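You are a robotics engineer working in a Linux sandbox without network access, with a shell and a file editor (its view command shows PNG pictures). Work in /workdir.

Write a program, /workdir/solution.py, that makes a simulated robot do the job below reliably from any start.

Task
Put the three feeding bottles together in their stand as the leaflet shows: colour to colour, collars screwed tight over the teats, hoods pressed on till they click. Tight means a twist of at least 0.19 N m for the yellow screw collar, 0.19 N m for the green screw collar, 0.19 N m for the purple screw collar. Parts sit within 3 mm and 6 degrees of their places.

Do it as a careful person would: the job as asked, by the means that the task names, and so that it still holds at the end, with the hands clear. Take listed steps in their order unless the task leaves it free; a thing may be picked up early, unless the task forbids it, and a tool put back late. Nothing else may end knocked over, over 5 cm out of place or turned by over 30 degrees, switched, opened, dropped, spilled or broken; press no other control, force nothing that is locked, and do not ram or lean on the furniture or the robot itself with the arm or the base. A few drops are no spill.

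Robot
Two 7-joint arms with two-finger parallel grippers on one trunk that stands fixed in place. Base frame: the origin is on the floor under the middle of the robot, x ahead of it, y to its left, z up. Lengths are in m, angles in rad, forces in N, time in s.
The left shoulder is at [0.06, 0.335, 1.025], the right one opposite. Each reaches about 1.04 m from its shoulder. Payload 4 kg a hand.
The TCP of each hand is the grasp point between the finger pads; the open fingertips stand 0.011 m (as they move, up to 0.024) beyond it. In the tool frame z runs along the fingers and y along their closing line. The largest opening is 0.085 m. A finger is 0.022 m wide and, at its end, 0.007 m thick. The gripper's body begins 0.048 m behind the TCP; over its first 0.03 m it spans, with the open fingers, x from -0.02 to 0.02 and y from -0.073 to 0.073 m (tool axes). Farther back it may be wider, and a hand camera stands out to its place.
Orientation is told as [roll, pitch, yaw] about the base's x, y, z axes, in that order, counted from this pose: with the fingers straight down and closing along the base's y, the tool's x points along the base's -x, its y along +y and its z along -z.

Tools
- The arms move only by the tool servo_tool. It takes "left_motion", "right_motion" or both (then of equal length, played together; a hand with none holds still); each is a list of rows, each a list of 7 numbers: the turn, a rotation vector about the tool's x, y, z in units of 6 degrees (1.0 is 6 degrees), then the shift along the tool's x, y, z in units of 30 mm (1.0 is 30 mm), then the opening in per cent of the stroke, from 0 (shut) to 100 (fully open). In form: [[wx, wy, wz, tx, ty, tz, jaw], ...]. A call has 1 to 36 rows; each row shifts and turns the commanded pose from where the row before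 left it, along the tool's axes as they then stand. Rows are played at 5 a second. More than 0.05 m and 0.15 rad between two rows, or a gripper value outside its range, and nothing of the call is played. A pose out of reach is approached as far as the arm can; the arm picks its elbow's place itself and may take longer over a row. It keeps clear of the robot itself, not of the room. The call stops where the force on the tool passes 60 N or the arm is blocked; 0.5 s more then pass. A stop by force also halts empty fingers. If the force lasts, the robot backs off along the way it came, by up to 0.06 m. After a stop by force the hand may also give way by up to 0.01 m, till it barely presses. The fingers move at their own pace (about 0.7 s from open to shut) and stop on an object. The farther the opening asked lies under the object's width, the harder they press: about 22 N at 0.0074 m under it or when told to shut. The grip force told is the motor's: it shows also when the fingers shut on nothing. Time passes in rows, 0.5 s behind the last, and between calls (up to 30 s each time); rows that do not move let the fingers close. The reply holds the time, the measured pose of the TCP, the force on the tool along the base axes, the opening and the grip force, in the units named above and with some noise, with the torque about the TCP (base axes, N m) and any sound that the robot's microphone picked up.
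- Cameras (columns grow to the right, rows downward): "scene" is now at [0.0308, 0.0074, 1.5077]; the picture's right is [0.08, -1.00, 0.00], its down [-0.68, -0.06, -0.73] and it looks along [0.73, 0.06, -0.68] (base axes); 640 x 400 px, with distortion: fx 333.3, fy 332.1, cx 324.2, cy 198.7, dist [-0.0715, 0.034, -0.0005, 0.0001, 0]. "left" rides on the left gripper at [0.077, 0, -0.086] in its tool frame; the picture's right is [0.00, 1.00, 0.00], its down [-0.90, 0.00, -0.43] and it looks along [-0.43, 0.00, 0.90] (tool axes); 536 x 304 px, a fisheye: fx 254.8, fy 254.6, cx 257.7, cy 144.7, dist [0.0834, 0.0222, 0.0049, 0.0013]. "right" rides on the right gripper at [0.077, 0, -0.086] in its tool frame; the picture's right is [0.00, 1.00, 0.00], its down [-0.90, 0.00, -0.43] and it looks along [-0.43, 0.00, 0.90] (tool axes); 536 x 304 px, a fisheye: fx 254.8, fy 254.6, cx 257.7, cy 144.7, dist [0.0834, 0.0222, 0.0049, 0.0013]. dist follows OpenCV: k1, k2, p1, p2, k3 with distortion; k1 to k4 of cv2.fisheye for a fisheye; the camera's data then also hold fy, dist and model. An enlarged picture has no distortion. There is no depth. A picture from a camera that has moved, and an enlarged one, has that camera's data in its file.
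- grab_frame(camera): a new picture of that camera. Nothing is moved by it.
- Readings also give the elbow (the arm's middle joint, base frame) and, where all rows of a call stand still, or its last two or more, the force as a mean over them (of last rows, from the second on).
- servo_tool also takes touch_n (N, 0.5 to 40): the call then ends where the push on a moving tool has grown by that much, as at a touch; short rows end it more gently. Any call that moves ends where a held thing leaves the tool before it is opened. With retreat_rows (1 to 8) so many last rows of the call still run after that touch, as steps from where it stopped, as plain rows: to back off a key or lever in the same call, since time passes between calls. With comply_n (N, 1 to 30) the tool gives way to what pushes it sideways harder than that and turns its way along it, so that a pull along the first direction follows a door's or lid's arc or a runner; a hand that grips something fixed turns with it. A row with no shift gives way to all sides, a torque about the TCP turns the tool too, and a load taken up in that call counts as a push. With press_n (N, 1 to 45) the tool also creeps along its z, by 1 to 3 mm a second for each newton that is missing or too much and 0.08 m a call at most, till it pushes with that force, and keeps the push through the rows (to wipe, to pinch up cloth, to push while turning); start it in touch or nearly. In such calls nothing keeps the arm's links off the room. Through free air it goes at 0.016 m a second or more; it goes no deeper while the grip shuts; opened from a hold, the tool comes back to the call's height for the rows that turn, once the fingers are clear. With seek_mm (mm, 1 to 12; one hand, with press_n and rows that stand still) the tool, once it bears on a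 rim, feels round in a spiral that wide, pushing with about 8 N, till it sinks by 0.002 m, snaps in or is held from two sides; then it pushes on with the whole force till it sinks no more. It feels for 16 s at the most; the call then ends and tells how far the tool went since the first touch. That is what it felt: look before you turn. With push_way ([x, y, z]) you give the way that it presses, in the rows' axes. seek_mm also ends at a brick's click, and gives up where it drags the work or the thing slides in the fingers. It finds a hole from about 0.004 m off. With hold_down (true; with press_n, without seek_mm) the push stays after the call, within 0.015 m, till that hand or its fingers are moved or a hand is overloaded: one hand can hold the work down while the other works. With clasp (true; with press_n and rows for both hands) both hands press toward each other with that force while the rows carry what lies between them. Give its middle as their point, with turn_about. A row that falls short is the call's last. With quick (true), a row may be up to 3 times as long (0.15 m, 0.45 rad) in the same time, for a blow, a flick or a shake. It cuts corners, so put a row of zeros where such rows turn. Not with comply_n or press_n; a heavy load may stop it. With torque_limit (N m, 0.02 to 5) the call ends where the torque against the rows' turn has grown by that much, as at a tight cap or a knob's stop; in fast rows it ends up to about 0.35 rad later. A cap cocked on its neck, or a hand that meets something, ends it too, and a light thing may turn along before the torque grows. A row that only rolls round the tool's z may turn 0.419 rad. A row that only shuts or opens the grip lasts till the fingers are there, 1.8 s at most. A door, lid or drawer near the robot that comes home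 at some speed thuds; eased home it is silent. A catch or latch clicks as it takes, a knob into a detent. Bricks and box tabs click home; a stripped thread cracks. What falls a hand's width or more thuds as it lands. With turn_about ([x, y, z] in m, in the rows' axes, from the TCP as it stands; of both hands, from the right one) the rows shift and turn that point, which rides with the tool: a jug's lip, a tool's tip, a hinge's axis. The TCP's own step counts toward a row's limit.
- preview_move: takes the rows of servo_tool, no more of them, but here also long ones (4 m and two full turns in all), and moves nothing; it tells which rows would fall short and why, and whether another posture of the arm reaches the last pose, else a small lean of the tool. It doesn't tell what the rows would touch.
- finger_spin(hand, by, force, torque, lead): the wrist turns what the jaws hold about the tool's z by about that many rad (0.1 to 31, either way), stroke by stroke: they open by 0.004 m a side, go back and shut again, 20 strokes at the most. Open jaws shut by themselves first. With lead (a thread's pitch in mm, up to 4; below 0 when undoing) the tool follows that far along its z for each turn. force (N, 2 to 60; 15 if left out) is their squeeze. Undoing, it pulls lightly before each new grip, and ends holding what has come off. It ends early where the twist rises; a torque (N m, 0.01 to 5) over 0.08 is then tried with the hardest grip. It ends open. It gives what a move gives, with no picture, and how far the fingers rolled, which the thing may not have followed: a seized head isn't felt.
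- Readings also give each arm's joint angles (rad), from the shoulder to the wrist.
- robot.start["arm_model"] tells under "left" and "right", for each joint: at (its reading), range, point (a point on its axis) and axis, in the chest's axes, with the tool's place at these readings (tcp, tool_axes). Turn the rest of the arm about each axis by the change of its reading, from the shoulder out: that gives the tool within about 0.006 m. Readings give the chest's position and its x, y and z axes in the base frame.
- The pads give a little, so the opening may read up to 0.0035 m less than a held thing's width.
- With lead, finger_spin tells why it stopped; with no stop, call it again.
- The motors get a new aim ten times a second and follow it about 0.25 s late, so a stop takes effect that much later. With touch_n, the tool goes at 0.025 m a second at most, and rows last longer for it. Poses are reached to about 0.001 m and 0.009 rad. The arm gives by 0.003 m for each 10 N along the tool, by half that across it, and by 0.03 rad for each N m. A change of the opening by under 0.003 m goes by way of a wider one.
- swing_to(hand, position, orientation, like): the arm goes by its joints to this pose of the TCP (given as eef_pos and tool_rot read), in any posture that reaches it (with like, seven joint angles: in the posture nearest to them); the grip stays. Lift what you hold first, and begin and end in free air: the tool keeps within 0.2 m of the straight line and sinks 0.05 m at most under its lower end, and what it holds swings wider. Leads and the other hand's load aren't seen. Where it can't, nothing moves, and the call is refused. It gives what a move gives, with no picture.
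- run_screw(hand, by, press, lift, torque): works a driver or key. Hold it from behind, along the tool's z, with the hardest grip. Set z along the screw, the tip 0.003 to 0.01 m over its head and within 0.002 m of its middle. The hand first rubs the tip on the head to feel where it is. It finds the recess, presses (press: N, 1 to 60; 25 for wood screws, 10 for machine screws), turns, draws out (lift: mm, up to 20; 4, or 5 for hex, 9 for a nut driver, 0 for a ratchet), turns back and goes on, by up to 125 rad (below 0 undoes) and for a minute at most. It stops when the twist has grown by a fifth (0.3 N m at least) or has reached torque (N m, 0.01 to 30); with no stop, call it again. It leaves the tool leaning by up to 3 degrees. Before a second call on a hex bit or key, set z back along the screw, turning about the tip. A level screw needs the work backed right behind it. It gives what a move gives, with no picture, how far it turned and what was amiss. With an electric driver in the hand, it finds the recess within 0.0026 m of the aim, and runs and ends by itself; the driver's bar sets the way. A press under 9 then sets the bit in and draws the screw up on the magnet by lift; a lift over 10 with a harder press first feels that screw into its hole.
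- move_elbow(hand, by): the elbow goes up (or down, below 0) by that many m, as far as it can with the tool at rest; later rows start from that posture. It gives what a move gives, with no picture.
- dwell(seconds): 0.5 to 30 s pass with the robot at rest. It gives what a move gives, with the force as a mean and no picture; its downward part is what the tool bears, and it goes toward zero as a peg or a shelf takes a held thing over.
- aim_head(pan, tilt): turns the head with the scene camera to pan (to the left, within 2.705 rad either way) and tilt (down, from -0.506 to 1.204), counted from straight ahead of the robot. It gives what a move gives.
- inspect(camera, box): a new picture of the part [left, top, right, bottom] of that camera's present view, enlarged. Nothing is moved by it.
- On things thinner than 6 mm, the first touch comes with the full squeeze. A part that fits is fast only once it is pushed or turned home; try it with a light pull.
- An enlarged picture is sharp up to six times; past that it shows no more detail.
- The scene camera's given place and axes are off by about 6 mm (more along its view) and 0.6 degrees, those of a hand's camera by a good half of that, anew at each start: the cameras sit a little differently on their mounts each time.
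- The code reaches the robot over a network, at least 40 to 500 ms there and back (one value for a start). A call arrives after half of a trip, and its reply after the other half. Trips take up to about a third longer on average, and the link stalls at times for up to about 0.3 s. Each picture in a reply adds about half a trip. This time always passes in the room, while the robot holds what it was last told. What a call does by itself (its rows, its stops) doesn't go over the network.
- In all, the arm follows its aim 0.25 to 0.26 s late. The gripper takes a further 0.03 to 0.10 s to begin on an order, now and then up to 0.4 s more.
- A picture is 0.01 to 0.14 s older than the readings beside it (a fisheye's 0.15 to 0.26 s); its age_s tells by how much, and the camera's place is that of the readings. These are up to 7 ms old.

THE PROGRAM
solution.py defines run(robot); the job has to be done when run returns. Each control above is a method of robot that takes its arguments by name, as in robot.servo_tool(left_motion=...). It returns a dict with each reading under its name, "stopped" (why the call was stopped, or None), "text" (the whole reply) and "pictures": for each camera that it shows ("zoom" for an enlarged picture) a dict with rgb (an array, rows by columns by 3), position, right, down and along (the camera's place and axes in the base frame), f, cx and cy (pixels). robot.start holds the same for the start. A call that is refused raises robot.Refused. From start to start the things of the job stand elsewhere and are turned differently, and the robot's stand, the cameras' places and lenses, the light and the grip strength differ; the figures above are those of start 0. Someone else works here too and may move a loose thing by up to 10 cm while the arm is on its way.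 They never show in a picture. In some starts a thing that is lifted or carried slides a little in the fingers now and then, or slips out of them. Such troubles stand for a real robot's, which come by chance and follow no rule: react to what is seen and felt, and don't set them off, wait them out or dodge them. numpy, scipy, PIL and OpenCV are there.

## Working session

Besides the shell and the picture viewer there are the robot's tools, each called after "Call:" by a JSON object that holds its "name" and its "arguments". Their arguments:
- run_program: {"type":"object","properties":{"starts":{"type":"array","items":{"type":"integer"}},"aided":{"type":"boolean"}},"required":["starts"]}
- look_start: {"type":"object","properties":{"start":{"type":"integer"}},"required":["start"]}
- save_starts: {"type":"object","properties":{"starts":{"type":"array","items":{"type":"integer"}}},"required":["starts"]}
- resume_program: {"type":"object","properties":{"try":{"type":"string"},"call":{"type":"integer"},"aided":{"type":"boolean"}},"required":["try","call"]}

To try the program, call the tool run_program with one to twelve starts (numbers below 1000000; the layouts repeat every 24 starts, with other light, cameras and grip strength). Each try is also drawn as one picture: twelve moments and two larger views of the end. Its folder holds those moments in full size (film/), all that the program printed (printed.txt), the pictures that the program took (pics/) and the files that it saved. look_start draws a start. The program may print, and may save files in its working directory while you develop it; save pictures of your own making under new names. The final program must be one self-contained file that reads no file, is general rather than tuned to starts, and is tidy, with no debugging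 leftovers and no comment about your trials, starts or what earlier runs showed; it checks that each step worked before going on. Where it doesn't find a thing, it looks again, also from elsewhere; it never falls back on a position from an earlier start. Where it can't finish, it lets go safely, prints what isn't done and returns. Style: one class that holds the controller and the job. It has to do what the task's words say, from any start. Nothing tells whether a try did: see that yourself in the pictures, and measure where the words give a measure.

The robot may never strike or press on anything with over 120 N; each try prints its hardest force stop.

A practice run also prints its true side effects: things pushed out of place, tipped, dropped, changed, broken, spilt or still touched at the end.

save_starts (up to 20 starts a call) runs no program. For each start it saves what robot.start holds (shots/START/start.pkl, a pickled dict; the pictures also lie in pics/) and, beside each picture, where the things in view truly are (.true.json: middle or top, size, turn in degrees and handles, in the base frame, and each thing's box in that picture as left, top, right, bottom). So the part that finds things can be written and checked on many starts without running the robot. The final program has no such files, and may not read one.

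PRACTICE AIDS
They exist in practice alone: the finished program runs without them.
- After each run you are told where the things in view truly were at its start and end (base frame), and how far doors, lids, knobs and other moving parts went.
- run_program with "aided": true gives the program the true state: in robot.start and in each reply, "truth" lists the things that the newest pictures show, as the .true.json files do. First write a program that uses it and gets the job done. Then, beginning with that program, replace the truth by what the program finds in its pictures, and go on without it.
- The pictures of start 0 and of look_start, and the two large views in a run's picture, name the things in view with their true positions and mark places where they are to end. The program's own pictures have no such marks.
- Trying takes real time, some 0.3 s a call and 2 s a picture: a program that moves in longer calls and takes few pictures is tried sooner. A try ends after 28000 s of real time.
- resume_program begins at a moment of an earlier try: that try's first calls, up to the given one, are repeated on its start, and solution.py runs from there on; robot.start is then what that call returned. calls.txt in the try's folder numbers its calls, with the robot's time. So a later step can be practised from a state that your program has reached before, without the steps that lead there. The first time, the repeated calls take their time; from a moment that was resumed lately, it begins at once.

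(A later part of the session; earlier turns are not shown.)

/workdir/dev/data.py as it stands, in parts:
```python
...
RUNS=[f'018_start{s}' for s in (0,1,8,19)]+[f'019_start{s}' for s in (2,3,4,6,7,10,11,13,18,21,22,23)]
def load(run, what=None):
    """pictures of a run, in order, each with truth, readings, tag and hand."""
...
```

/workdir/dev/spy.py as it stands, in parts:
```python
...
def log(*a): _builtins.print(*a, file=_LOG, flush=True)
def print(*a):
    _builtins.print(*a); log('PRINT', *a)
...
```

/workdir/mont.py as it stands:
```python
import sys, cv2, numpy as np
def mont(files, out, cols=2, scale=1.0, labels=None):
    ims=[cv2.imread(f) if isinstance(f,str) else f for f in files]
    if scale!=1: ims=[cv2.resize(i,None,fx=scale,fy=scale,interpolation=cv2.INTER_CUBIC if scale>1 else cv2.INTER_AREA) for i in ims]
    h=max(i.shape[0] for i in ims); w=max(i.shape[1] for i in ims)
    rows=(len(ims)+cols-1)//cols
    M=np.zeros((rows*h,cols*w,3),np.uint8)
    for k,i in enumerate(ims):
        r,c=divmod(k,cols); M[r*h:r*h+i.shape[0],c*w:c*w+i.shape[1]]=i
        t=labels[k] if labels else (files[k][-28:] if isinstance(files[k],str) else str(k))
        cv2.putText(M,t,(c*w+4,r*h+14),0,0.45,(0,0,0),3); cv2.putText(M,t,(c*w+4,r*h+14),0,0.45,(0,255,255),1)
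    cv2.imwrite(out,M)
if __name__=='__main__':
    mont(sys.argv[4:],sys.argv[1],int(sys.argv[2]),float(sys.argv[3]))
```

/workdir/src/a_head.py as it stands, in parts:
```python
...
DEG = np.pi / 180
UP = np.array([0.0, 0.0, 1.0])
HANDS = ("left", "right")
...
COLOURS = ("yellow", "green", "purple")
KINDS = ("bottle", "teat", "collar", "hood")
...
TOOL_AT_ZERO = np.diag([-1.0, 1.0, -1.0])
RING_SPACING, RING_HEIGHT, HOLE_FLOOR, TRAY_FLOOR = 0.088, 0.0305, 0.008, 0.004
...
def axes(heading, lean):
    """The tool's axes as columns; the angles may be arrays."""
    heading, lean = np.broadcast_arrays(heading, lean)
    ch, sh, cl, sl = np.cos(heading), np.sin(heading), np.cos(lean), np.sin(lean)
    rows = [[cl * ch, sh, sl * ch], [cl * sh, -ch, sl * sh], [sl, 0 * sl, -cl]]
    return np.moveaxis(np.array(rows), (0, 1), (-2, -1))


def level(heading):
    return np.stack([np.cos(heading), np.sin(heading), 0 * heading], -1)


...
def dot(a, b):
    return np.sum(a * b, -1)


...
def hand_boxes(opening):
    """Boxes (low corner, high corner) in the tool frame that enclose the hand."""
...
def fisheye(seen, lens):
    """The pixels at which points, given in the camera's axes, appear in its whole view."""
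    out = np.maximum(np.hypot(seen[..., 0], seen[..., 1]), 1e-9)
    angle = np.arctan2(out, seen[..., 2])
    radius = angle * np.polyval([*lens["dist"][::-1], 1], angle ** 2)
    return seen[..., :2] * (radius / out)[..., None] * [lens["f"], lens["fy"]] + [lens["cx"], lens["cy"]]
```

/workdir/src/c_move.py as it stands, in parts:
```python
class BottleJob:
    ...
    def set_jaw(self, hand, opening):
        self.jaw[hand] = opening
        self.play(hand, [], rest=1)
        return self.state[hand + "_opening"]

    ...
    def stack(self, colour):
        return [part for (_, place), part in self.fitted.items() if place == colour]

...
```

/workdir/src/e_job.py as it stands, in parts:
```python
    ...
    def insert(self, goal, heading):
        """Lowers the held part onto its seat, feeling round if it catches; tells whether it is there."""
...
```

```bash
cd /workdir && cat > dev/p0.py <<'EOF'
import sys; sys.path.insert(0,'/workdir/dev'); sys.path.insert(0,'/workdir')
from data import *
import time
exec(open('/workdir/src/a_head.py').read())
HUES={'yellow':80*DEG,'green':155*DEG,'purple':306*DEG,None:73*DEG}
def unit(v): return v/np.maximum(np.linalg.norm(v,axis=-1,keepdims=True),1e-12)
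def make_view(d):
    v=SimpleNamespace(hand=d['hand'],lens=d,position=np.array(d['position']),axes=Rotation.from_matrix(np.array([d['right'],d['down'],d['along']]).T).as_matrix())
    v.image=d['rgb'].astype(np.float32)
    return v
class P:
    def __init__(s):
        s.mount={h:np.zeros(6) for h in HANDS}; s.white={h:np.ones(3) for h in HANDS}; s.table=0.9
    def eye(s,view): return view.position+view.axes@s.mount[view.hand][:3]
    def project(s,view,points):
        seen=(points-s.eye(view))@(view.axes@Rotation.from_rotvec(s.mount[view.hand][3:]).as_matrix())
        lens=view.lens
        if 'dist' in lens: return fisheye(seen,lens)
        return seen[...,:2]/np.maximum(seen[...,2:],1e-6)*lens['f']+[lens['cx'],lens['cy']]
    def sample(s,view,points):
        pix=s.project(view,points).astype(np.float32)
        flat=pix.reshape(-1,pix.shape[-2],2)
        return cv2.remap(view.image,flat,None,cv2.INTER_LINEAR,borderValue=(np.nan,)*3).reshape(*pix.shape[:-1],3)/s.white[view.hand]
def chroma(rgb):
    r,g,b=np.moveaxis(np.log(rgb+0.04),-1,0)
    return np.stack([r-g,(r+g)/2-b],-1)
def tint(rgb,colour):
    a,b=np.moveaxis(chroma(rgb),-1,0); h=HUES[colour]
    return a*np.cos(h)+b*np.sin(h)-1.5*np.abs(b*np.cos(h)-a*np.sin(h))
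def grid(z,step): 
    x,y=np.meshgrid(np.arange(0.34,0.95,step),np.arange(-0.62,0.86,step),indexing='ij'); return np.stack([x,y,0*x+z],-1)
def ringk(a,b,step):
    n=int(b/step)+1; r=np.hypot(*np.mgrid[-n:n+1,-n:n+1])*step; k=np.clip((r-a)/step+.5,0,1)*np.clip((b-r)/step+.5,0,1); return (k/k.sum()).astype(np.float32)
def find_stand(p,view):
    step=0.0025; G=grid(p.table+RING_HEIGHT,step); rgb=p.sample(view,G); maps=[]
    for c in COLOURS:
        t=np.clip(np.nan_to_num(tint(rgb,c)),0,0.25).astype(np.float32)
        m=cv2.filter2D(t,-1,ringk(.030,.037,step))-cv2.filter2D(t,-1,ringk(0,.024,step))-cv2.filter2D(t,-1,ringk(.042,.048,step))
        maps.append(cv2.dilate(m,np.ones((3,3))))
    best=(0,)
    cells=np.argwhere(maps[1]>0.5*maps[1].max())
    hs=np.arange(0,360,2)*DEG; off=level(hs)[:,:2]*RING_SPACING/step
    sc=np.min([map_coordinates(m,np.moveaxis(cells[:,None]+(k-1)*off,-1,0),order=1) for k,m in enumerate(maps)],0)+0.1*np.sum([map_coordinates(m,np.moveaxis(cells[:,None]+(k-1)*off,-1,0),order=1) for k,m in enumerate(maps)],0)
    i,k=np.unravel_index(sc.argmax(),sc.shape)
    return sc[i,k],G[tuple(cells[i])],hs[k]
def balance(p,view):
    c=p.sample(view,grid(p.table,0.01)[10:50]).reshape(-1,3); c=c[np.isfinite(c[:,0])]
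    p.white[view.hand]=p.white[view.hand]*np.median(c[c.sum(1)>np.median(c.sum(1))],0)
if __name__=='__main__':
  for r in RUNS:
    p=P(); p.white={h:np.full(3,200.) for h in HANDS}; line=r[4:]
    for d in load(r,['survey']):
        v=make_view(d); balance(p,v); t0=time.time(); sc,c,h=find_stand(p,v)
        st=[t for t in d['truth'] if 'stand' in t['name']]
        line+=f' | {sc:.2f} '+(f"{np.linalg.norm(c[:2]-st[0]['centre'][:2])*1e3:.0f} {(h/DEG-st[0]['yaw']+180)%360-180:.0f}" if st else 'none')
    print(line,round(time.time()-t0,2))
EOF
python3 dev/p0.py
```

```text
start0 | 0.14 4 0 | 0.23 4 0 | 0.23 4 0 | 0.05 4 0 | 0.17 2 0 | 0.23 4 0 | 0.23 4 0 0.17
start1 | 0.15 3 -1 | 0.18 1 -1 | 0.23 2 -1 | 0.02 4 1 | 0.23 2 1 | 0.15 2 1 | 0.24 2 1 0.19
start8 | 0.21 4 -1 | 0.23 2 -1 | 0.22 5 -1 | 0.09 9 -1 | 0.19 10 -1 | 0.22 7 -1 | 0.20 5 -1 0.16
start19 | 0.12 8 0 | 0.20 6 0 | 0.22 3 0 | 0.03 5 -2 | 0.23 5 0 | 0.24 3 0 | 0.24 4 0 0.15
start2 | 0.14 8 0 | 0.23 6 0 | 0.24 5 0 | 0.18 6 0 | 0.21 6 0 | 0.25 4 0 | 0.25 2 0 0.16
start3 | 0.01 6 0 | 0.14 8 0 | 0.20 5 0 | 0.19 2 0 | 0.16 0 0 | 0.22 4 0 | 0.22 4 0 0.17
start4 | 0.18 5 0 | 0.23 4 0 | 0.25 3 0 | 0.04 5 -2 | 0.24 6 0 | 0.26 4 0 | 0.26 7 0 0.16
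start6 | 0.03 105 -79 | 0.19 5 -1 | 0.24 5 -1 | 0.19 5 -1 | 0.14 3 -1 | 0.23 3 -1 | 0.17 3 -1 0.17
start7 | 0.13 6 0 | 0.23 6 0 | 0.23 6 0 | 0.03 0 -2 | 0.17 2 0 | 0.22 0 0 | 0.22 4 0 0.15
start10 | 0.08 4 0 | 0.19 6 0 | 0.22 5 0 | 0.13 4 0 | 0.20 4 0 | 0.22 2 0 | 0.22 2 0 0.16
start11 | 0.12 3 0 | 0.22 6 0 | 0.22 6 0 | 0.03 165 -128 | 0.18 8 0 | 0.22 5 0 | 0.23 5 0 0.17
start13 | 0.02 5 2 | 0.23 2 0 | 0.25 2 0 | 0.20 0 0 | 0.23 4 0 | 0.24 4 0 | 0.23 5 0 0.16
start18 | 0.01 167 155 | 0.16 1 -1 | 0.20 2 1 | 0.22 8 1 | 0.17 8 -1 | 0.24 8 -1 | 0.23 8 -1 0.18
start21 | 0.20 9 -2 | 0.24 6 -2 | 0.22 6 -2 | 0.08 10 0 | 0.16 5 0 | 0.22 7 0 | 0.22 5 -2 0.16
start22 | 0.02 9 2 | 0.24 7 0 | 0.25 6 0 | 0.17 5 0 | 0.20 5 0 | 0.24 5 0 | 0.23 5 0 0.17
start23 | 0.13 4 -1 | 0.22 6 -1 | 0.24 4 -1 | 0.13 4 -1 | 0.21 2 -1 | 0.22 1 1 | 0.23 2 -1 0.16
```

```bash
cd /workdir && cat > dev/p1.py <<'EOF'
exec(open('/workdir/dev/p0.py').read().split("if __name__")[0])
import pickle
def circle(centre,radius,side,n=72):
    a=np.linspace(0,2*np.pi,n,endpoint=False); out=level(a)
    return centre+radius*out, level(a+np.pi/2), side*out
def trace(p,view,points,along,outward,reach,colour=0,keep=5):
    ray=points-p.eye(view); across=unit(np.cross(along,ray)); across*=np.sign(dot(across,outward))[:,None]
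    step=np.linalg.norm(ray,axis=1).mean()/view.lens['f']*0.7
    n=int(reach/step)+6; s=np.arange(-n,n+1)*step
    lines=points[:,None]+s[:,None]*across[:,None]
    rgb=np.mean([p.sample(view,lines+t*step*along[:,None]) for t in (-2,0,2)],0)
    t=tint(rgb,colour) if LOG else rgb@{'yellow':[.5,.5,-1],'green':[-.5,1,-.5],'purple':[.5,-1,.5]}[colour]
    g=np.nan_to_num(-gaussian_filter1d(t,2.0,axis=1,order=1))
    a,b,c=g[:,4:-6],g[:,5:-5],g[:,6:-4]
    peak=np.where((b>a)&(b>=c)&(b>0),b,0); k=np.argsort(-peak,1)[:,:keep]
    T=lambda m:np.take_along_axis(m,k,1)
    off=s[5:-5][k]+step*np.clip(0.5*T(a-c)/np.minimum(T(a-2*b+c),-1e-9),-1,1)
    return across,off,T(peak)
def rings(x): return np.array([x[0],x[1],x[2]+RING_HEIGHT])+np.outer([-1,0,1],RING_SPACING*level(x[3]))
def calibrate(p,views,x0,zfree):
    hands=sorted({v.hand for v in views})
    x=np.r_[x0,0.0305,0.0363,np.zeros(6*len(hands))]; prior=x.copy()
    sig=np.r_[1,1,1 if zfree else 1e-6,1,1,1,([.003]*3+[.008]*3)*len(hands)]
    def setm(x):
        for i,h in enumerate(hands): p.mount[h]=x[6+6*i:12+6*i]
    for reach in (0.011,0.004,0.002,0.001):
        setm(x); obs=[]
        for v in views:
            for k,c in enumerate(COLOURS):
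                for j in (0,1):
                    pts,al,out=circle(rings(x)[k],x[4+j],2*j-1)
                    ac,off,w=trace(p,v,pts,al,out,reach,c,1); ok=w[:,0]>0.4*np.median(w)+1e-3
                    q=p.project(v,pts+off*ac); n=unit(p.project(v,pts+(off+1e-4)*ac)-q)
                    obs.append((v,k,j,ok,q[ok],n[ok]))
        U=level(np.linspace(0,2*np.pi,72,endpoint=False))
        def res(x):
            setm(x); R=rings(x)
            return np.concatenate([dot(p.project(v,R[k]+x[4+j]*U[ok])-q,n) for v,k,j,ok,q,n in obs]+[(x-prior)/sig*PW])
        s=least_squares(res,x,loss='cauchy',f_scale=max(reach*250,0.4),x_scale=1e-3); x=s.x
    setm(x); return x,np.median(abs(s.fun))
if __name__=='__main__':
  LOG=int(sys.argv[1]); PW=float(sys.argv[2]); M={}
  for r in RUNS:
    p=P(); p.white={h:np.full(3,200.) for h in HANDS}; best={}
    for d in load(r,['survey']):
        v=make_view(d); balance(p,v); f=find_stand(p,v)
        if f[0]>best.get(v.hand,(0,))[0]: best[v.hand]=f
    D=load(r,['calib']); st=[t for d in D for t in d['truth'] if 'stand' in t['name']][0]; line=f"{r[4:]:8s}"
    for hs in (['left'],['right'],HANDS):
        t0=time.time(); _,c,h=best[hs[0]]
        x,m=calibrate(p,[make_view(d) for d in D if d['hand'] in hs],[*c[:2],0.9,h],True)
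        line+=f" | {((x[:3]-[*st['centre'][:2],.9])*1e3).round(1)} r{(x[4:6]*1e3).round(2)} {m:.2f}"
    x,m=calibrate(p,[make_view(d) for d in D],[*c[:2],0.9,h],False); M[r]=(dict(p.mount),dict(p.white),x[:4])
    print(line,((x[:2]-st['centre'][:2])*1e3).round(1),round(m,2),round(time.time()-t0,1),flush=True)
  pickle.dump(M,open(f'/workdir/dev/mounts{LOG}.pkl','wb'))
EOF
python3 dev/p1.py 0 1 > /tmp/a0 & python3 dev/p1.py 1 1 > /tmp/a1; wait; cat /tmp/a0; echo; cat /tmp/a1
```

```text
start0   | [ 0.1 -0.1  0.3] r[30.58 36.32] 0.10 | [-0.7 -0.5 -0.5] r[30.54 36.35] 0.05 | [-0.5 -0.5 -1. ] r[30.55 36.34] 0.16 [-0.5 -0.4] 0.18 19.4
start1   | [-0.3  0.6 -0.2] r[30.48 36.39] 0.09 | [-0.4  1.1  0.4] r[30.59 36.28] 0.07 | [-0.3  0.9 -0.1] r[30.54 36.32] 0.15 [-0.3  0.9] 0.15 16.5
start8   | [-0.4 -0.9 -0.6] r[30.49 36.36] 0.10 | [-1.1 -1.4  0. ] r[30.52 36.38] 0.05 | [-0.9 -1.3 -1. ] r[30.51 36.38] 0.20 [-0.9 -1.3] 0.19 22.6
start19  | [ 0.1 -0.1 -1. ] r[30.51 36.35] 0.08 | [ 1.1 -0.2 -2. ] r[30.57 36.31] 0.05 | [ 0.5 -0.   0.5] r[30.55 36.35] 0.16 [ 0.5 -0.1] 0.18 14.4
start2   | [ 0.3  0.3 -0.1] r[30.49 36.37] 0.06 | [ 0.8 -0.2  1. ] r[30.62 36.27] 0.08 | [0.7 0.  1.4] r[30.57 36.32] 0.18 [0.4 0.1] 0.2 13.3
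start3   | [-0.3 -0.2 -1. ] r[30.55 36.29] 0.07 | [-0.8 -0.1 -0.4] r[30.58 36.27] 0.06 | [-0.5 -0.2 -1.9] r[30.55 36.27] 0.14 [-0.5 -0.1] 0.16 11.6
start4   | [-0.1 -0.6 -0.5] r[30.52 36.35] 0.08 | [ 0.3  0.  -1. ] r[30.57 36.35] 0.08 | [ 0.1 -0.2 -0.4] r[30.55 36.36] 0.22 [ 0.1 -0.2] 0.21 14.3
start6   | [-0.2  0.4  0.1] r[30.63 36.24] 0.06 | [0.5 0.5 0.8] r[30.61 36.28] 0.07 | [0.2 0.5 1.7] r[30.62 36.27] 0.14 [0.  0.4] 0.17 13.9
start7   | [ 0.1 -0.1 -0.3] r[30.55 36.31] 0.10 | [-0.2 -1.1  0.7] r[30.55 36.34] 0.05 | [-0.1 -0.9  0.7] r[30.55 36.34] 0.18 [-0.1 -0.9] 0.19 15.4
start10  | [-0.1 -0.1  0. ] r[30.55 36.35] 0.05 | [-0.7  0.3  0.9] r[30.57 36.33] 0.05 | [-0.3  0.  -0.9] r[30.54 36.32] 0.12 [-0.3  0. ] 0.14 12.0
start11  | [-0.2 -0.2 -1.1] r[30.56 36.29] 0.10 | [0.2 0.5 0. ] r[30.64 36.25] 0.06 | [ 0.1  0.3 -0.2] r[30.61 36.26] 0.18 [0.1 0.4] 0.17 16.5
start13  | [-0.1 -0.3 -1.4] r[30.57 36.34] 0.05 | [-0.5 -0.6  1.3] r[30.54 36.35] 0.07 | [-0.1 -0.4 -0.8] r[30.55 36.34] 0.11 [-0.2 -0.4] 0.14 9.6
start18  | [-0.7 -0.6 -0.4] r[30.54 36.35] 0.10 | [-0.6 -1.5 -0.6] r[30.63 36.26] 0.08 | [-0.7 -0.8  0.1] r[30.57 36.31] 0.17 [-0.7 -0.8] 0.17 13.3
start21  | [ 0.6 -0.6  0.6] r[30.6  36.27] 0.08 | [ 1.2 -1.   0.6] r[30.62 36.26] 0.09 | [ 1.  -0.7  1.8] r[30.62 36.28] 0.16 [ 0.8 -0.8] 0.21 17.5
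start22  | [ 0.2  0.2 -0.8] r[30.61 36.26] 0.10 | [-0.3 -0.1 -0.4] r[30.51 36.36] 0.05 | [-0.   0.  -1.4] r[30.55 36.3 ] 0.17 [0.1 0.1] 0.16 13.7
start23  | [ 0.1 -0.3 -0.3] r[30.55 36.33] 0.05 | [ 1.  -0.4  1.3] r[30.49 36.39] 0.05 | [ 0.6 -0.3  1.6] r[30.52 36.37] 0.19 [ 0.3 -0.4] 0.16 19.3

start0   | [ 0.1 -0.1  0.3] r[30.66 36.22] 0.12 | [-0.7 -0.5 -0.4] r[30.59 36.28] 0.10 | [-0.5 -0.5 -1. ] r[30.6  36.25] 0.22 [-0.5 -0.4] 0.23 19.0
start1   | [-0.3  0.6 -0.2] r[30.51 36.35] 0.11 | [-0.4  1.1  0.5] r[30.66 36.19] 0.14 | [-0.3  0.9 -0.1] r[30.58 36.27] 0.21 [-0.3  0.9] 0.21 16.5
start8   | [-0.4 -0.9 -0.6] r[30.5  36.29] 0.13 | [-1.1 -1.4 -0. ] r[30.53 36.32] 0.08 | [-0.9 -1.3 -1.1] r[30.52 36.32] 0.22 [-0.9 -1.3] 0.24 21.8
start19  | [ 0.1 -0.1 -0.9] r[30.58 36.26] 0.13 | [ 1.1 -0.2 -2. ] r[30.67 36.18] 0.12 | [ 0.5 -0.   0.5] r[30.63 36.24] 0.22 [ 0.5 -0.1] 0.22 15.3
start2   | [ 0.3  0.3 -0.1] r[30.47 36.38] 0.12 | [ 0.8 -0.2  1.2] r[30.63 36.26] 0.20 | [0.6 0.1 1.1] r[30.52 36.35] 0.24 [0.5 0.1] 0.24 12.2
start3   | [-0.3 -0.2 -0.9] r[30.64 36.15] 0.17 | [-0.8 -0.1 -0.4] r[30.72 36.1 ] 0.13 | [-0.5 -0.2 -1.8] r[30.67 36.11] 0.18 [-0.5 -0.1] 0.21 12.1
start4   | [-0.1 -0.6 -0.5] r[30.51 36.32] 0.12 | [ 0.3  0.  -1. ] r[30.55 36.35] 0.15 | [ 0.1 -0.3 -0.3] r[30.51 36.36] 0.23 [ 0.1 -0.2] 0.23 12.8
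start6   | [-0.2  0.5  0. ] r[30.69 36.17] 0.14 | [0.5 0.5 0.8] r[30.6  36.28] 0.13 | [0.2 0.5 1.5] r[30.67 36.25] 0.22 [0.1 0.4] 0.24 13.2
start7   | [ 0.1 -0.1 -0.3] r[30.62 36.19] 0.14 | [-0.2 -1.1  0.7] r[30.6  36.22] 0.14 | [-0.1 -0.8  0.6] r[30.61 36.22] 0.26 [-0.1 -0.9] 0.27 17.6
start10  | [-0.1 -0.1  0. ] r[30.61 36.25] 0.12 | [-0.7  0.3  0.9] r[30.66 36.19] 0.13 | [-0.3  0.  -0.8] r[30.61 36.21] 0.19 [-0.3  0. ] 0.21 11.1
start11  | [-0.2 -0.2 -1.1] r[30.67 36.17] 0.13 | [0.2 0.5 0. ] r[30.79 36.1 ] 0.13 | [ 0.1  0.3 -0.2] r[30.73 36.13] 0.24 [0.1 0.3] 0.24 15.4
start13  | [-0.1 -0.3 -1.4] r[30.57 36.33] 0.11 | [-0.5 -0.5  1.4] r[30.54 36.31] 0.10 | [-0.1 -0.4 -0.8] r[30.55 36.33] 0.16 [-0.2 -0.4] 0.18 9.9
start18  | [-0.7 -0.6 -0.3] r[30.55 36.28] 0.13 | [-0.6 -1.5 -0.5] r[30.68 36.19] 0.14 | [-0.7 -0.8 -0.1] r[30.59 36.25] 0.22 [-0.6 -0.8] 0.22 14.2
start21  | [ 0.6 -0.6  0.6] r[30.65 36.2 ] 0.13 | [ 1.2 -1.1  0.6] r[30.65 36.2 ] 0.15 | [ 1.  -0.7  1.8] r[30.66 36.23] 0.22 [ 0.8 -0.8] 0.26 16.0
start22  | [ 0.2  0.2 -0.8] r[30.63 36.25] 0.18 | [-0.3 -0.1 -0.4] r[30.45 36.39] 0.14 | [-0.  -0.  -1.3] r[30.53 36.32] 0.22 [0.  0.1] 0.22 12.3
start23  | [ 0.1 -0.3 -0.3] r[30.62 36.23] 0.09 | [ 1.  -0.4  1.3] r[30.54 36.31] 0.07 | [ 0.7 -0.3  1.6] r[30.57 36.28] 0.20 [ 0.3 -0.4] 0.19 18.9
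```

```bash
cd /workdir && cat > dev/mk_mounts.py <<'EOF'
exec(open('/workdir/dev/p1.py').read().split("if __name__")[0])
LOG=0; PW=1; M={}
for r in RUNS[int(sys.argv[1])::2]:
    p=P(); p.white={h:np.full(3,200.) for h in HANDS}; best={}
    for d in load(r,['survey']):
        v=make_view(d); balance(p,v); f=find_stand(p,v)
        if f[0]>best.get(v.hand,(0,))[0]: best[v.hand]=f
    D=load(r,['calib']); X={}
    for h in HANDS:
        _,c,hd=best[h]; X[h],m=calibrate(p,[make_view(d) for d in D if d['hand']==h],[*c[:2],0.9,hd],False)
    M[r]=(dict(p.mount),dict(p.white),X)
pickle.dump(M,open(f'/workdir/dev/mounts_{sys.argv[1]}.pkl','wb'))
EOF
python3 dev/mk_mounts.py 0 & python3 dev/mk_mounts.py 1; wait
python3 - <<'EOF'
import sys; sys.path.insert(0,'/workdir/dev'); sys.path.insert(0,'/workdir')
from data import *
from mont import mont
D=load('019_start3'); 
pick=[39,108,139,216,243,140,152,474]
ims=[d['file'] for d in D if d['n'] in pick]
D=load('019_start22',['locate']); print([(d['n'],d['tag']['kind'],d['hand']) for d in D])
mont(ims,'/workdir/view/b.png',4,0.95)
EOF
```

```text
[(37, 'bottle', 'left'), (61, 'bottle', 'left'), (64, 'bottle', 'left'), (93, 'bottle', 'left'), (96, 'bottle', 'left'), (120, 'bottle', 'left'), (123, 'teat', 'left'), (134, 'bottle', 'left'), (147, 'teat', 'left'), (150, 'teat', 'left'), (161, 'bottle', 'left'), (174, 'teat', 'left'), (177, 'teat', 'left'), (188, 'bottle', 'left'), (201, 'teat', 'left'), (204, 'collar', 'left'), (215, 'teat', 'left'), (228, 'collar', 'left'), (231, 'collar', 'left'), (242, 'teat', 'left'), (255, 'collar', 'left'), (258, 'collar', 'left'), (269, 'teat', 'left'), (282, 'collar', 'left'), (288, 'bottle', 'right'), (293, 'collar', 'left'), (342, 'collar', 'right'), (352, 'bottle', 'right'), (357, 'collar',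 'left'), (402, 'collar', 'right'), (412, 'bottle', 'right'), (417, 'collar', 'left'), (422, 'collar', 'right'), (432, 'bottle', 'right'), (437, 'collar', 'left'), (482, 'collar', 'right'), (490, 'hood', 'left'), (501, 'collar', 'left'), (514, 'hood', 'left'), (518, 'hood', 'right'), (529, 'collar', 'right'), (542, 'hood', 'right'), (545, 'hood', 'right'), (556, 'collar', 'right'), (569, 'hood', 'right')]Traceback (most recent call last):
Traceback (most recent call last):
  File "/workdir/dev/mk_mounts.py", line 1, in <module>
    exec(open('/workdir/dev/p1.py').read().split("if __name__")[0])
    ~~~~^^^^^^^^^^^^^^^^^^^^^^^^^^^^^^^^^^^^^^^^^^^^^^^^^^^^^^^^^^^
  File "<string>", line 1
    exec(open('/workdir/dev/p0.py').read().split("
                                                 ^
SyntaxError: unterminated string literal (detected at line 1)
  File "/workdir/dev/mk_mounts.py", line 1, in <module>
    exec(open('/workdir/dev/p1.py').read().split("if __name__")[0])
    ~~~~^^^^^^^^^^^^^^^^^^^^^^^^^^^^^^^^^^^^^^^^^^^^^^^^^^^^^^^^^^^
  File "<string>", line 1
    exec(open('/workdir/dev/p0.py').read().split("
                                                 ^
SyntaxError: unterminated string literal (detected at line 1)
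```

View /workdir/view/b.png

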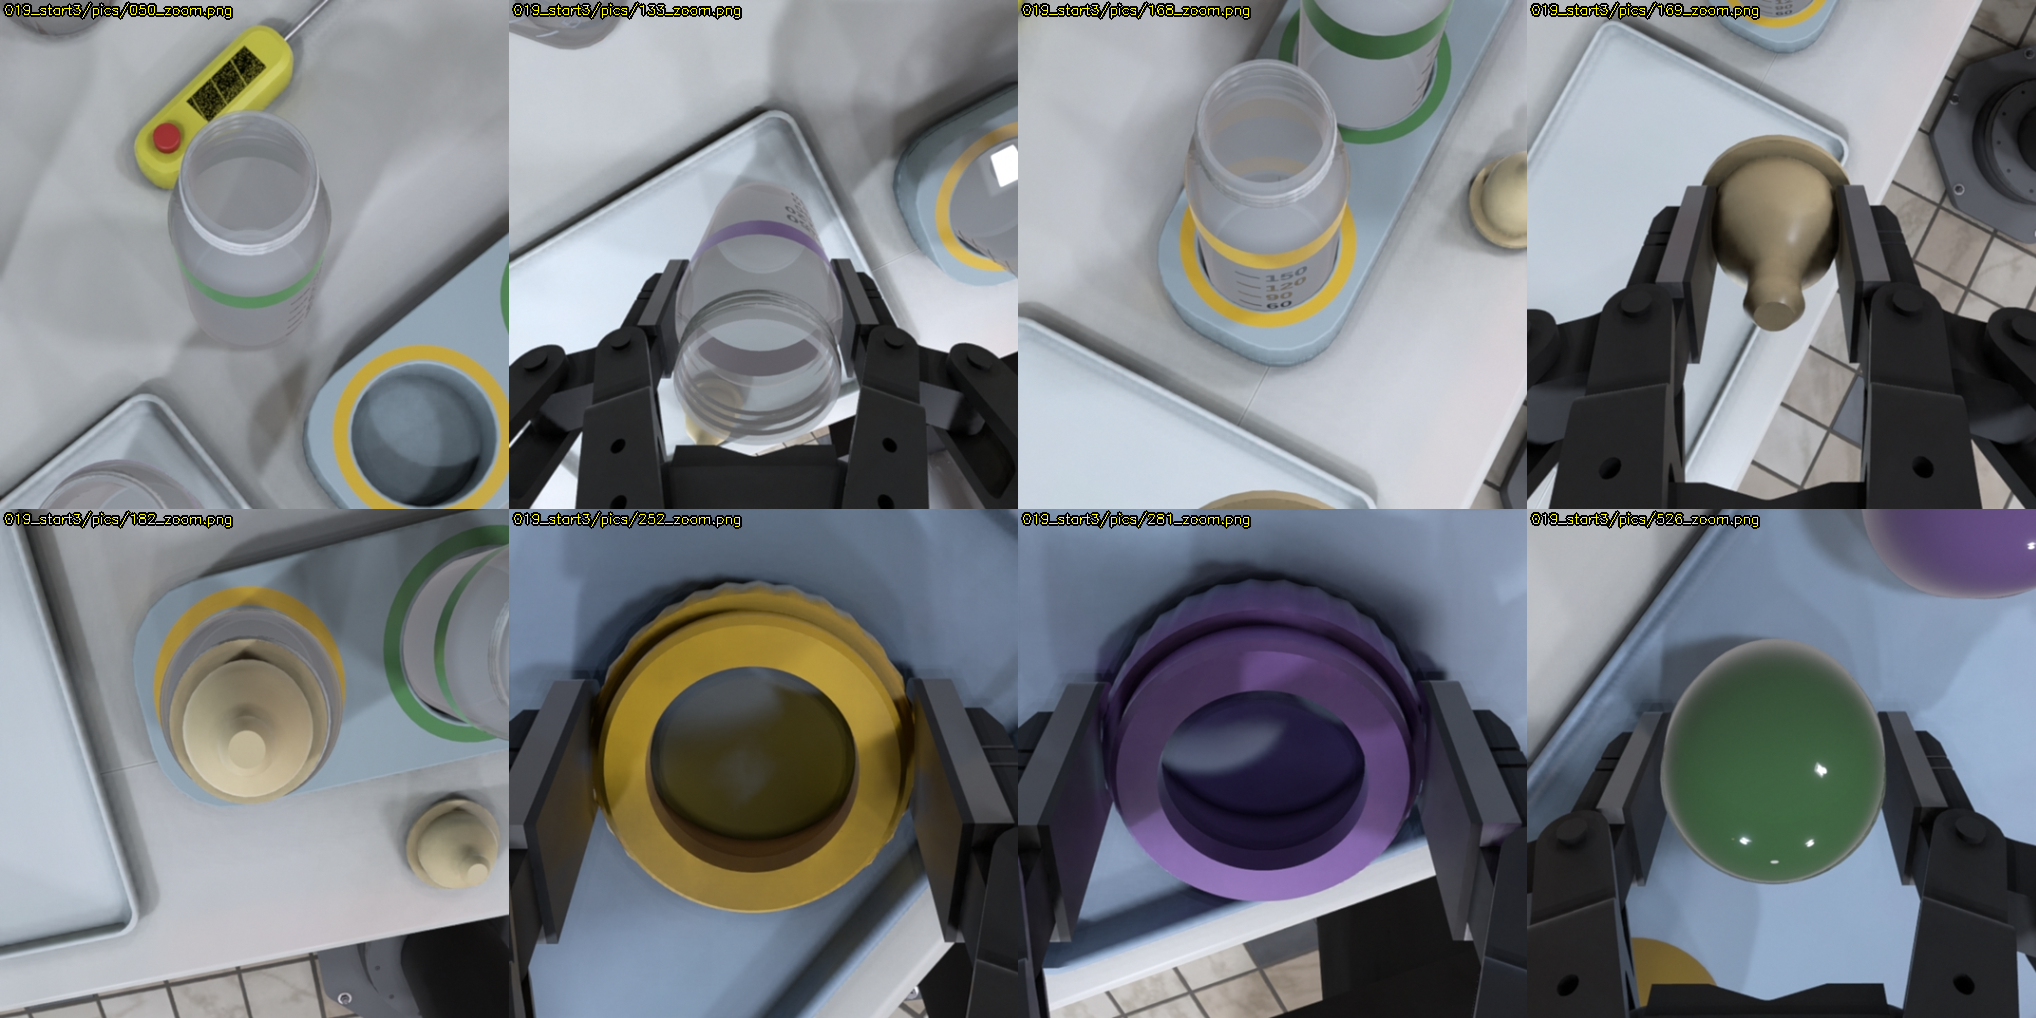

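```bash
cd /workdir && sed -i "s/exec(open('\/workdir\/dev\/p1.py').read().split(\"if __name__\")\[0\])/exec(open('\/workdir\/dev\/p1.py').read().rsplit(\"if __name__\",1)[0])/" dev/mk_mounts.py && (python3 dev/mk_mounts.py 0 & python3 dev/mk_mounts.py 1; wait); 
cat > dev/p2.py <<'EOF'
exec(open('/workdir/dev/p0.py').read().rsplit("if __name__",1)[0])
import pickle
MOUNTS={**pickle.load(open('/workdir/dev/mounts_0.pkl','rb')),**pickle.load(open('/workdir/dev/mounts_1.pkl','rb'))}
HALF = {'bottle': .054, 'teat': .022, 'collar': .0105, 'hood': .023}
def kind_of(n): return 'teat' if 'wide teat' in n else 'collar' if 'screw collar' in n else 'hood' if 'bottle hood' in n else 'bottle' if 'feeding bottle' in n and n.split()[0] in COLOURS else None
def job_for(r):
    p=P(); p.mount,p.white,p.X=MOUNTS[r]; return p
def tool_of(d):
    h=d['hand']; return np.array(d['read'][h+'_eef_pos']),Rotation.from_euler('xyz',d['read'][h+'_tool_rot']).as_matrix()@TOOL_AT_ZERO
def truth_of(d):
    t=d['tag']; kind=t['kind']
    if t['what']=='grip':
        tcp,tool=tool_of(d); near=tcp+tool@(np.array(t['foot'])+HALF[kind]*np.array(t['axis']))
    else: near=np.array(t['foot'])+HALF[kind]*UP
    ts=[x for x in d['truth'] if kind_of(x['name'])==kind and (kind=='teat' or x['name'].split()[0]==t['colour'])]
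    x=min(ts,key=lambda x:np.linalg.norm(x['centre']-near),default=None)
    if x is None or np.linalg.norm(x['centre']-near)>0.02: return None
    return x
EOF
cat > dev/side.py <<'EOF'
exec(open('/workdir/dev/p2.py').read())
from mont import mont
ims=[]
for r,ns in (('019_start22',[288,342]),('019_start3',None),('019_start10',None)):
    p=job_for(r); D=[d for d in load(r,['locate']) if tool_of(d)[1][2,2]>-0.5][:2]
    for d in D:
        t=truth_of(d); v=make_view(d); foot=np.array([*t['centre'][:2],.908]); ray=foot+.08*UP-p.eye(v); side=unit(np.cross(ray,UP))
        a,z=np.meshgrid(np.arange(-.035,.035,.0002),np.arange(.155,0.015,-.0002))
        im=np.nan_to_num(p.sample(v,foot+a[...,None]*side+z[...,None]*UP))*200
        im=np.clip(im,0,255).astype(np.uint8)[...,::-1].copy()
        for zz in range(20,155,10): cv2.putText(im,str(zz),(0,int((155-zz)*5)+4),0,.35,(0,0,255),1); cv2.line(im,(22,(155-zz)*5),(30,(155-zz)*5),(0,0,255))
        ims.append(im)
mont(ims,'/workdir/view/b.png',6,1.0,['']*9)
EOF
python3 dev/side.py
```

```text
(no output)
```

View /workdir/view/b.png

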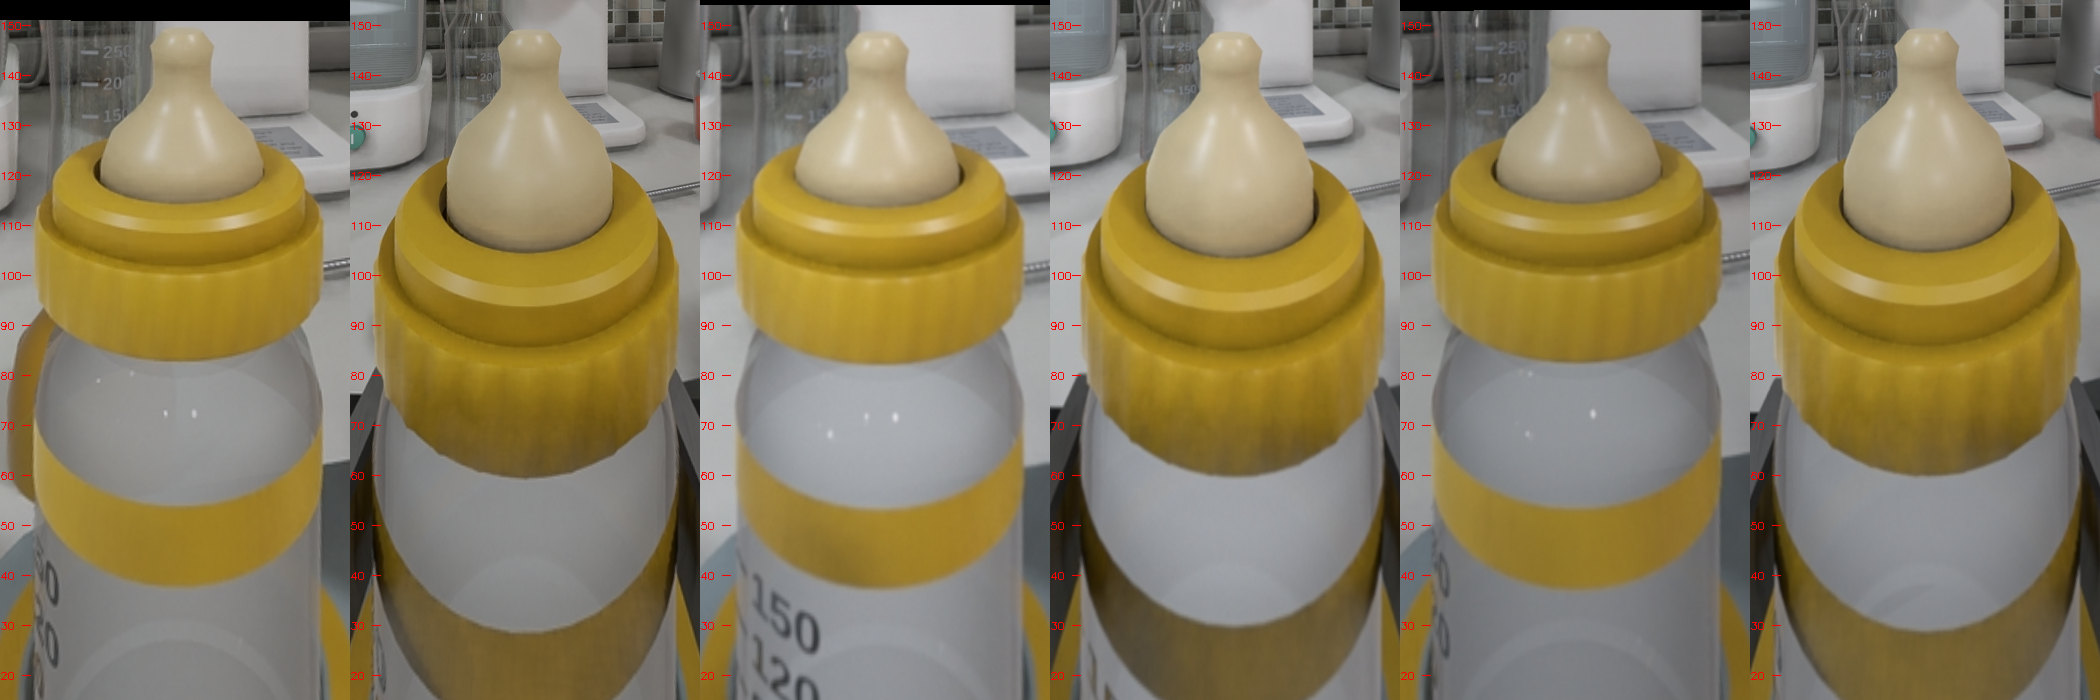

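```bash
cd /workdir && cat > dev/p3.py <<'EOF'
exec(open('/workdir/dev/p2.py').read())
from mont import mont
PROFILES={
 'bottle':[(0,0,0),(27,0,0),(28,2,0),(28,58,1),(28,70,1),(28,82,0),(26,88,0),(21,94,0),(21,108,1),(18,108,1),(18,94,0),(0,94,0)],
 'teat':[(0,0,0),(17,0,0),(17,4,0),(21,4,0),(21,7,1),(16,7,1),(16,18,0),(13.5,25,0),(8,30,0),(5.7,34,0),(5.7,38,0),(6.3,41,0),(4,44,1),(0,44,0)],
 'collar':[(22.5,0,0),(27.7,0,0),(27.7,13,1),(24.5,13,1),(24.5,19.5,1),(23,21,1),(16.75,21,1),(16.75,16,0),(22.5,16,0)],
 'hood':[(0,0,0),(28,0,0),(28,17,0),(27,26,0),(25,33,0),(22,37.5,0),(18,41,0),(13,43.5,0),(8,45,0),(0,46,0)],
}
SOLID={}
def solid(kind):
    key=tuple(PROFILES[kind])
    if key not in SOLID:
        m=np.zeros((480,160),np.uint8); cv2.fillPoly(m,[np.round(np.array(PROFILES[kind])[:,:2]*4).astype(np.int32)],1)
        SOLID[key]=cv2.erode(m,np.ones((5,5)),borderValue=1)>0
    return SOLID[key]
def outline(kind,foot,axis,eye):
    prof=np.array(PROFILES[kind],float); P=prof[:,:2]/1000; sharp=prof[:,2]>0
    rel=eye-foot; ze=rel@axis; ex=unit(rel-ze*axis+1e-9*np.array([1,.3,0])); rho=rel@ex; F=np.array([ex,np.cross(axis,ex),axis])
    seg=np.roll(P,-1,0)-P; N=unit(seg[:,::-1]*[1,-1]); pts=[];tan=[];ids=[]
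    for k,(r,z) in enumerate(P):
        if r>0:
            phi=np.linspace(0,2*np.pi,int(r/0.0003),endpoint=False)
            before,after=[n[0]*(rho*np.cos(phi)-r)+n[1]*(ze-z)>0 for n in (N[k-1],N[k])]
            convex=seg[k-1,0]*seg[k,1]>seg[k-1,1]*seg[k,0]
            phi=phi[(before|after) if sharp[k] else (before!=after)&convex]
            pts.append(r*level(phi)+z*UP); tan.append(level(phi+np.pi/2)); ids.append(k+0*phi)
        if N[k,0]>0.01:
            c=(r-N[k,1]*(ze-z)/N[k,0])/max(rho,1e-6)
            if abs(c)<1:
                n=int(np.linalg.norm(seg[k])/0.002)+1; t=(np.arange(n)+.5)/n
                for phi in (np.arccos(c),-np.arccos(c)):
                    d=seg[k,0]*level(phi)+seg[k,1]*UP
                    pts.append(r*level(phi)+z*UP+t[:,None]*d); tan.append(np.tile(unit(d),(n,1))); ids.append(k+t)
    pts,tan,ids=np.concatenate(pts),np.concatenate(tan),np.concatenate(ids)
    ray=pts[:,None]+unit([rho,0,ze]-pts)[:,None]*np.arange(.001,.1,.001)[:,None]
    hidden=map_coordinates(solid(kind),[ray[...,2]*4000,np.hypot(ray[...,0],ray[...,1])*4000],order=0).any(1)
    if kind=='bottle': hidden&=pts[:,2]<0.1
    return foot+pts[~hidden]@F,tan[~hidden]@F,ids[~hidden]
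G0=0.012; CW=2.0
def field(p,view,blur=1.2):
    rgb=np.sqrt(view.image/p.white[view.hand].astype(np.float32)+0.02)
    mix=np.array([[1/3,1/3,1/3],[CW*.5,-CW*.5,0],[CW*.3,CW*.3,-CW*.6]],np.float32)
    im=cv2.GaussianBlur(rgb@mix.T,(0,0),blur); gy,gx=np.gradient(im,axis=(0,1))
    f=np.stack([(gx*gx-gy*gy).sum(-1),2*(gx*gy).sum(-1)],-1); e=(gx*gx+gy*gy).sum(-1,keepdims=True)
    return (f/np.sqrt((e+G0**2/16)*(e+G0**2))).astype(np.float32)
def behind_hand(pts,eye,tcp,tool,opening):
    a,b=(eye-tcp)@tool,(pts-tcp)@tool; ray=b[:,None]+(a-b)[:,None]*np.arange(0,.6,.02)[:,None]
    return np.any([((ray>lo-.0005)&(ray<hi+.0005)).all(-1).any(-1) for lo,hi in hand_boxes(opening)[:9]],0)
def match(p,view,kind,foot,axis,spread,hand=None,rounds=((.0015,1500,1),(.001,400,.3),(.0006,300,.2),(.0003,300,.1),(.0002,300,.05),(0,300,.03),(0,300,.015))):
    """spread: K x 6 twists (shift, turn about the middle), one standard deviation each"""
    eye=p.eye(view); F0=getattr(view,'field',None)
    if F0 is None: F0=view.field=field(p,view)
    pivot=foot+axis*HALF[kind]; px=view.lens['f']/np.linalg.norm(pivot-eye); rng=np.random.default_rng(0)
    def moved(x):
        tw=x@spread; R=Rotation.from_rotvec(tw[...,3:]).as_matrix(); return pivot+tw[...,:3]-R@pivot,R
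    x=np.zeros(len(spread)); cov=np.eye(len(spread))*1.5**2
    for blur,count,_ in rounds:
        t,R=moved(x); pts,tan,ids=outline(kind,t+R@foot,R@axis,eye)
        if hand is not None: ok=~behind_hand(pts,eye,*hand); pts,tan,ids=pts[ok],tan[ok],ids[ok]
        d=unit(p.project(view,pts+1e-4*tan)-p.project(view,pts)); D=np.stack([d[:,1]**2-d[:,0]**2,-2*d[:,0]*d[:,1]],-1)
        F=cv2.GaussianBlur(F0,(0,0),blur*px) if blur else F0
        local=(pts-t)@R
        for rep in range(2):
            X=rng.multivariate_normal(x,cov,count); X[0]=x; ts,Rs=moved(X)
            pix=p.project(view,ts[:,None]+local@np.swapaxes(Rs,1,2)).astype(np.float32)
            resp=dot(cv2.remap(F,pix,None,cv2.INTER_LINEAR),D); sc=resp.mean(1)
            tot=sc/max(sc.max(),1e-3)-0.004*(X**2).sum(1)
            el=X[np.argsort(-tot)[:25]]; x=X[tot.argmax()]; cov=(el-x).T@(el-x)/25*1.5+1e-8*np.eye(len(x)); count=300
    t,R=moved(x)
    return SimpleNamespace(foot=t+R@foot,axis=R@axis,score=sc[tot.argmax()],x=x,pts=pts,tan=tan,ids=ids,resp=resp[tot.argmax()])
def draw(p,view,kind,foot,axis,hand=None):
    im=view.image[...,::-1].astype(np.uint8).copy(); pts=outline(kind,foot,axis,p.eye(view))[0]
    if hand is not None: pts=pts[~behind_hand(pts,p.eye(view),*hand)]
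    for u,v in p.project(view,pts): cv2.circle(im,(int(round(u)),int(round(v))),1,(0,0,255),-1)
    return im
def samples(kind,what,runs=RUNS):
    for r in runs:
        p=job_for(r)
        for d in load(r,what):
            if d['tag']['kind']==kind:
                t=truth_of(d)
                if t is not None: yield p,d,t
def hand_of(d): return (*tool_of(d),d['read'][d['hand']+'_opening'])
EOF
cat > dev/q1.py <<'EOF'
exec(open('/workdir/dev/p3.py').read())
ims=[]
for kind in KINDS:
    L=list(samples(kind,['locate','grip'],['019_start3']))
    for p,d,t in [L[0],L[1],L[6],L[8],L[-1]]:
        v=make_view(d); foot=np.array(t['centre'])-HALF[kind]*UP; t0=time.time()
        m=match(p,v,kind,foot+[.003,-.002,0],UP,np.diag([.004,.004,.001,0,0,0])[:3],hand_of(d))
        print(kind,d['n'],((m.foot-foot)*1e3).round(1),m.score.round(2),len(m.pts),round(time.time()-t0,2))
        ims.append(draw(p,v,kind,m.foot,m.axis,hand_of(d))[68:468,68:468])
mont(ims,'/workdir/view/b.png',5,1.0,['']*99)
EOF
python3 dev/q1.py
```

```text
bottle 39 [-1.3  0.8 -0.8] 0.56 379 0.55
bottle 47 [-0.6 -0.  -1.7] 0.62 377 0.37
bottle 71 [-1.9  0.9 -1.8] 0.69 375 0.36
bottle 81 [-0.5 -0.1 -0.8] 0.7 290 0.3
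bottle 413 [0.9 0.5 3.1] 0.41 381 0.4
teat 128 [-0.4 -0.2  0.2] 0.81 206 0.25
teat 135 [-0.9 -0.6 -0.4] 0.74 136 0.21
teat 155 [-0.1  0.5  0.1] 0.81 206 0.26
teat 167 [ 0.1 -0.4 -0.6] 0.78 148 0.21
teat 274 [-0.5 -0.8  1. ] 0.8 185 0.23
collar 209 [-0.6  0.6  3. ] 0.86 430 0.5
collar 216 [-0.   0.   1.6] 0.86 424 0.45
collar 236 [-0.3 -0.3  3.7] 0.78 388 0.39
collar 248 [ 0.3 -0.6  2. ] 0.71 415 0.41
collar 534 [-0.5 -0.4  2.4] 0.79 375 0.4
hood 467 [0.2 0.5 0.1] 0.91 127 0.19
hood 474 [-0.4  0.7  0.7] 0.94 129 0.19
hood 495 [-1.2  0.   0.1] 0.88 127 0.2
hood 507 [-1.2 -1.2 -1.9] 0.86 105 0.19
hood 553 [-0.8  0.   0.1] 0.91 107 0.18
```

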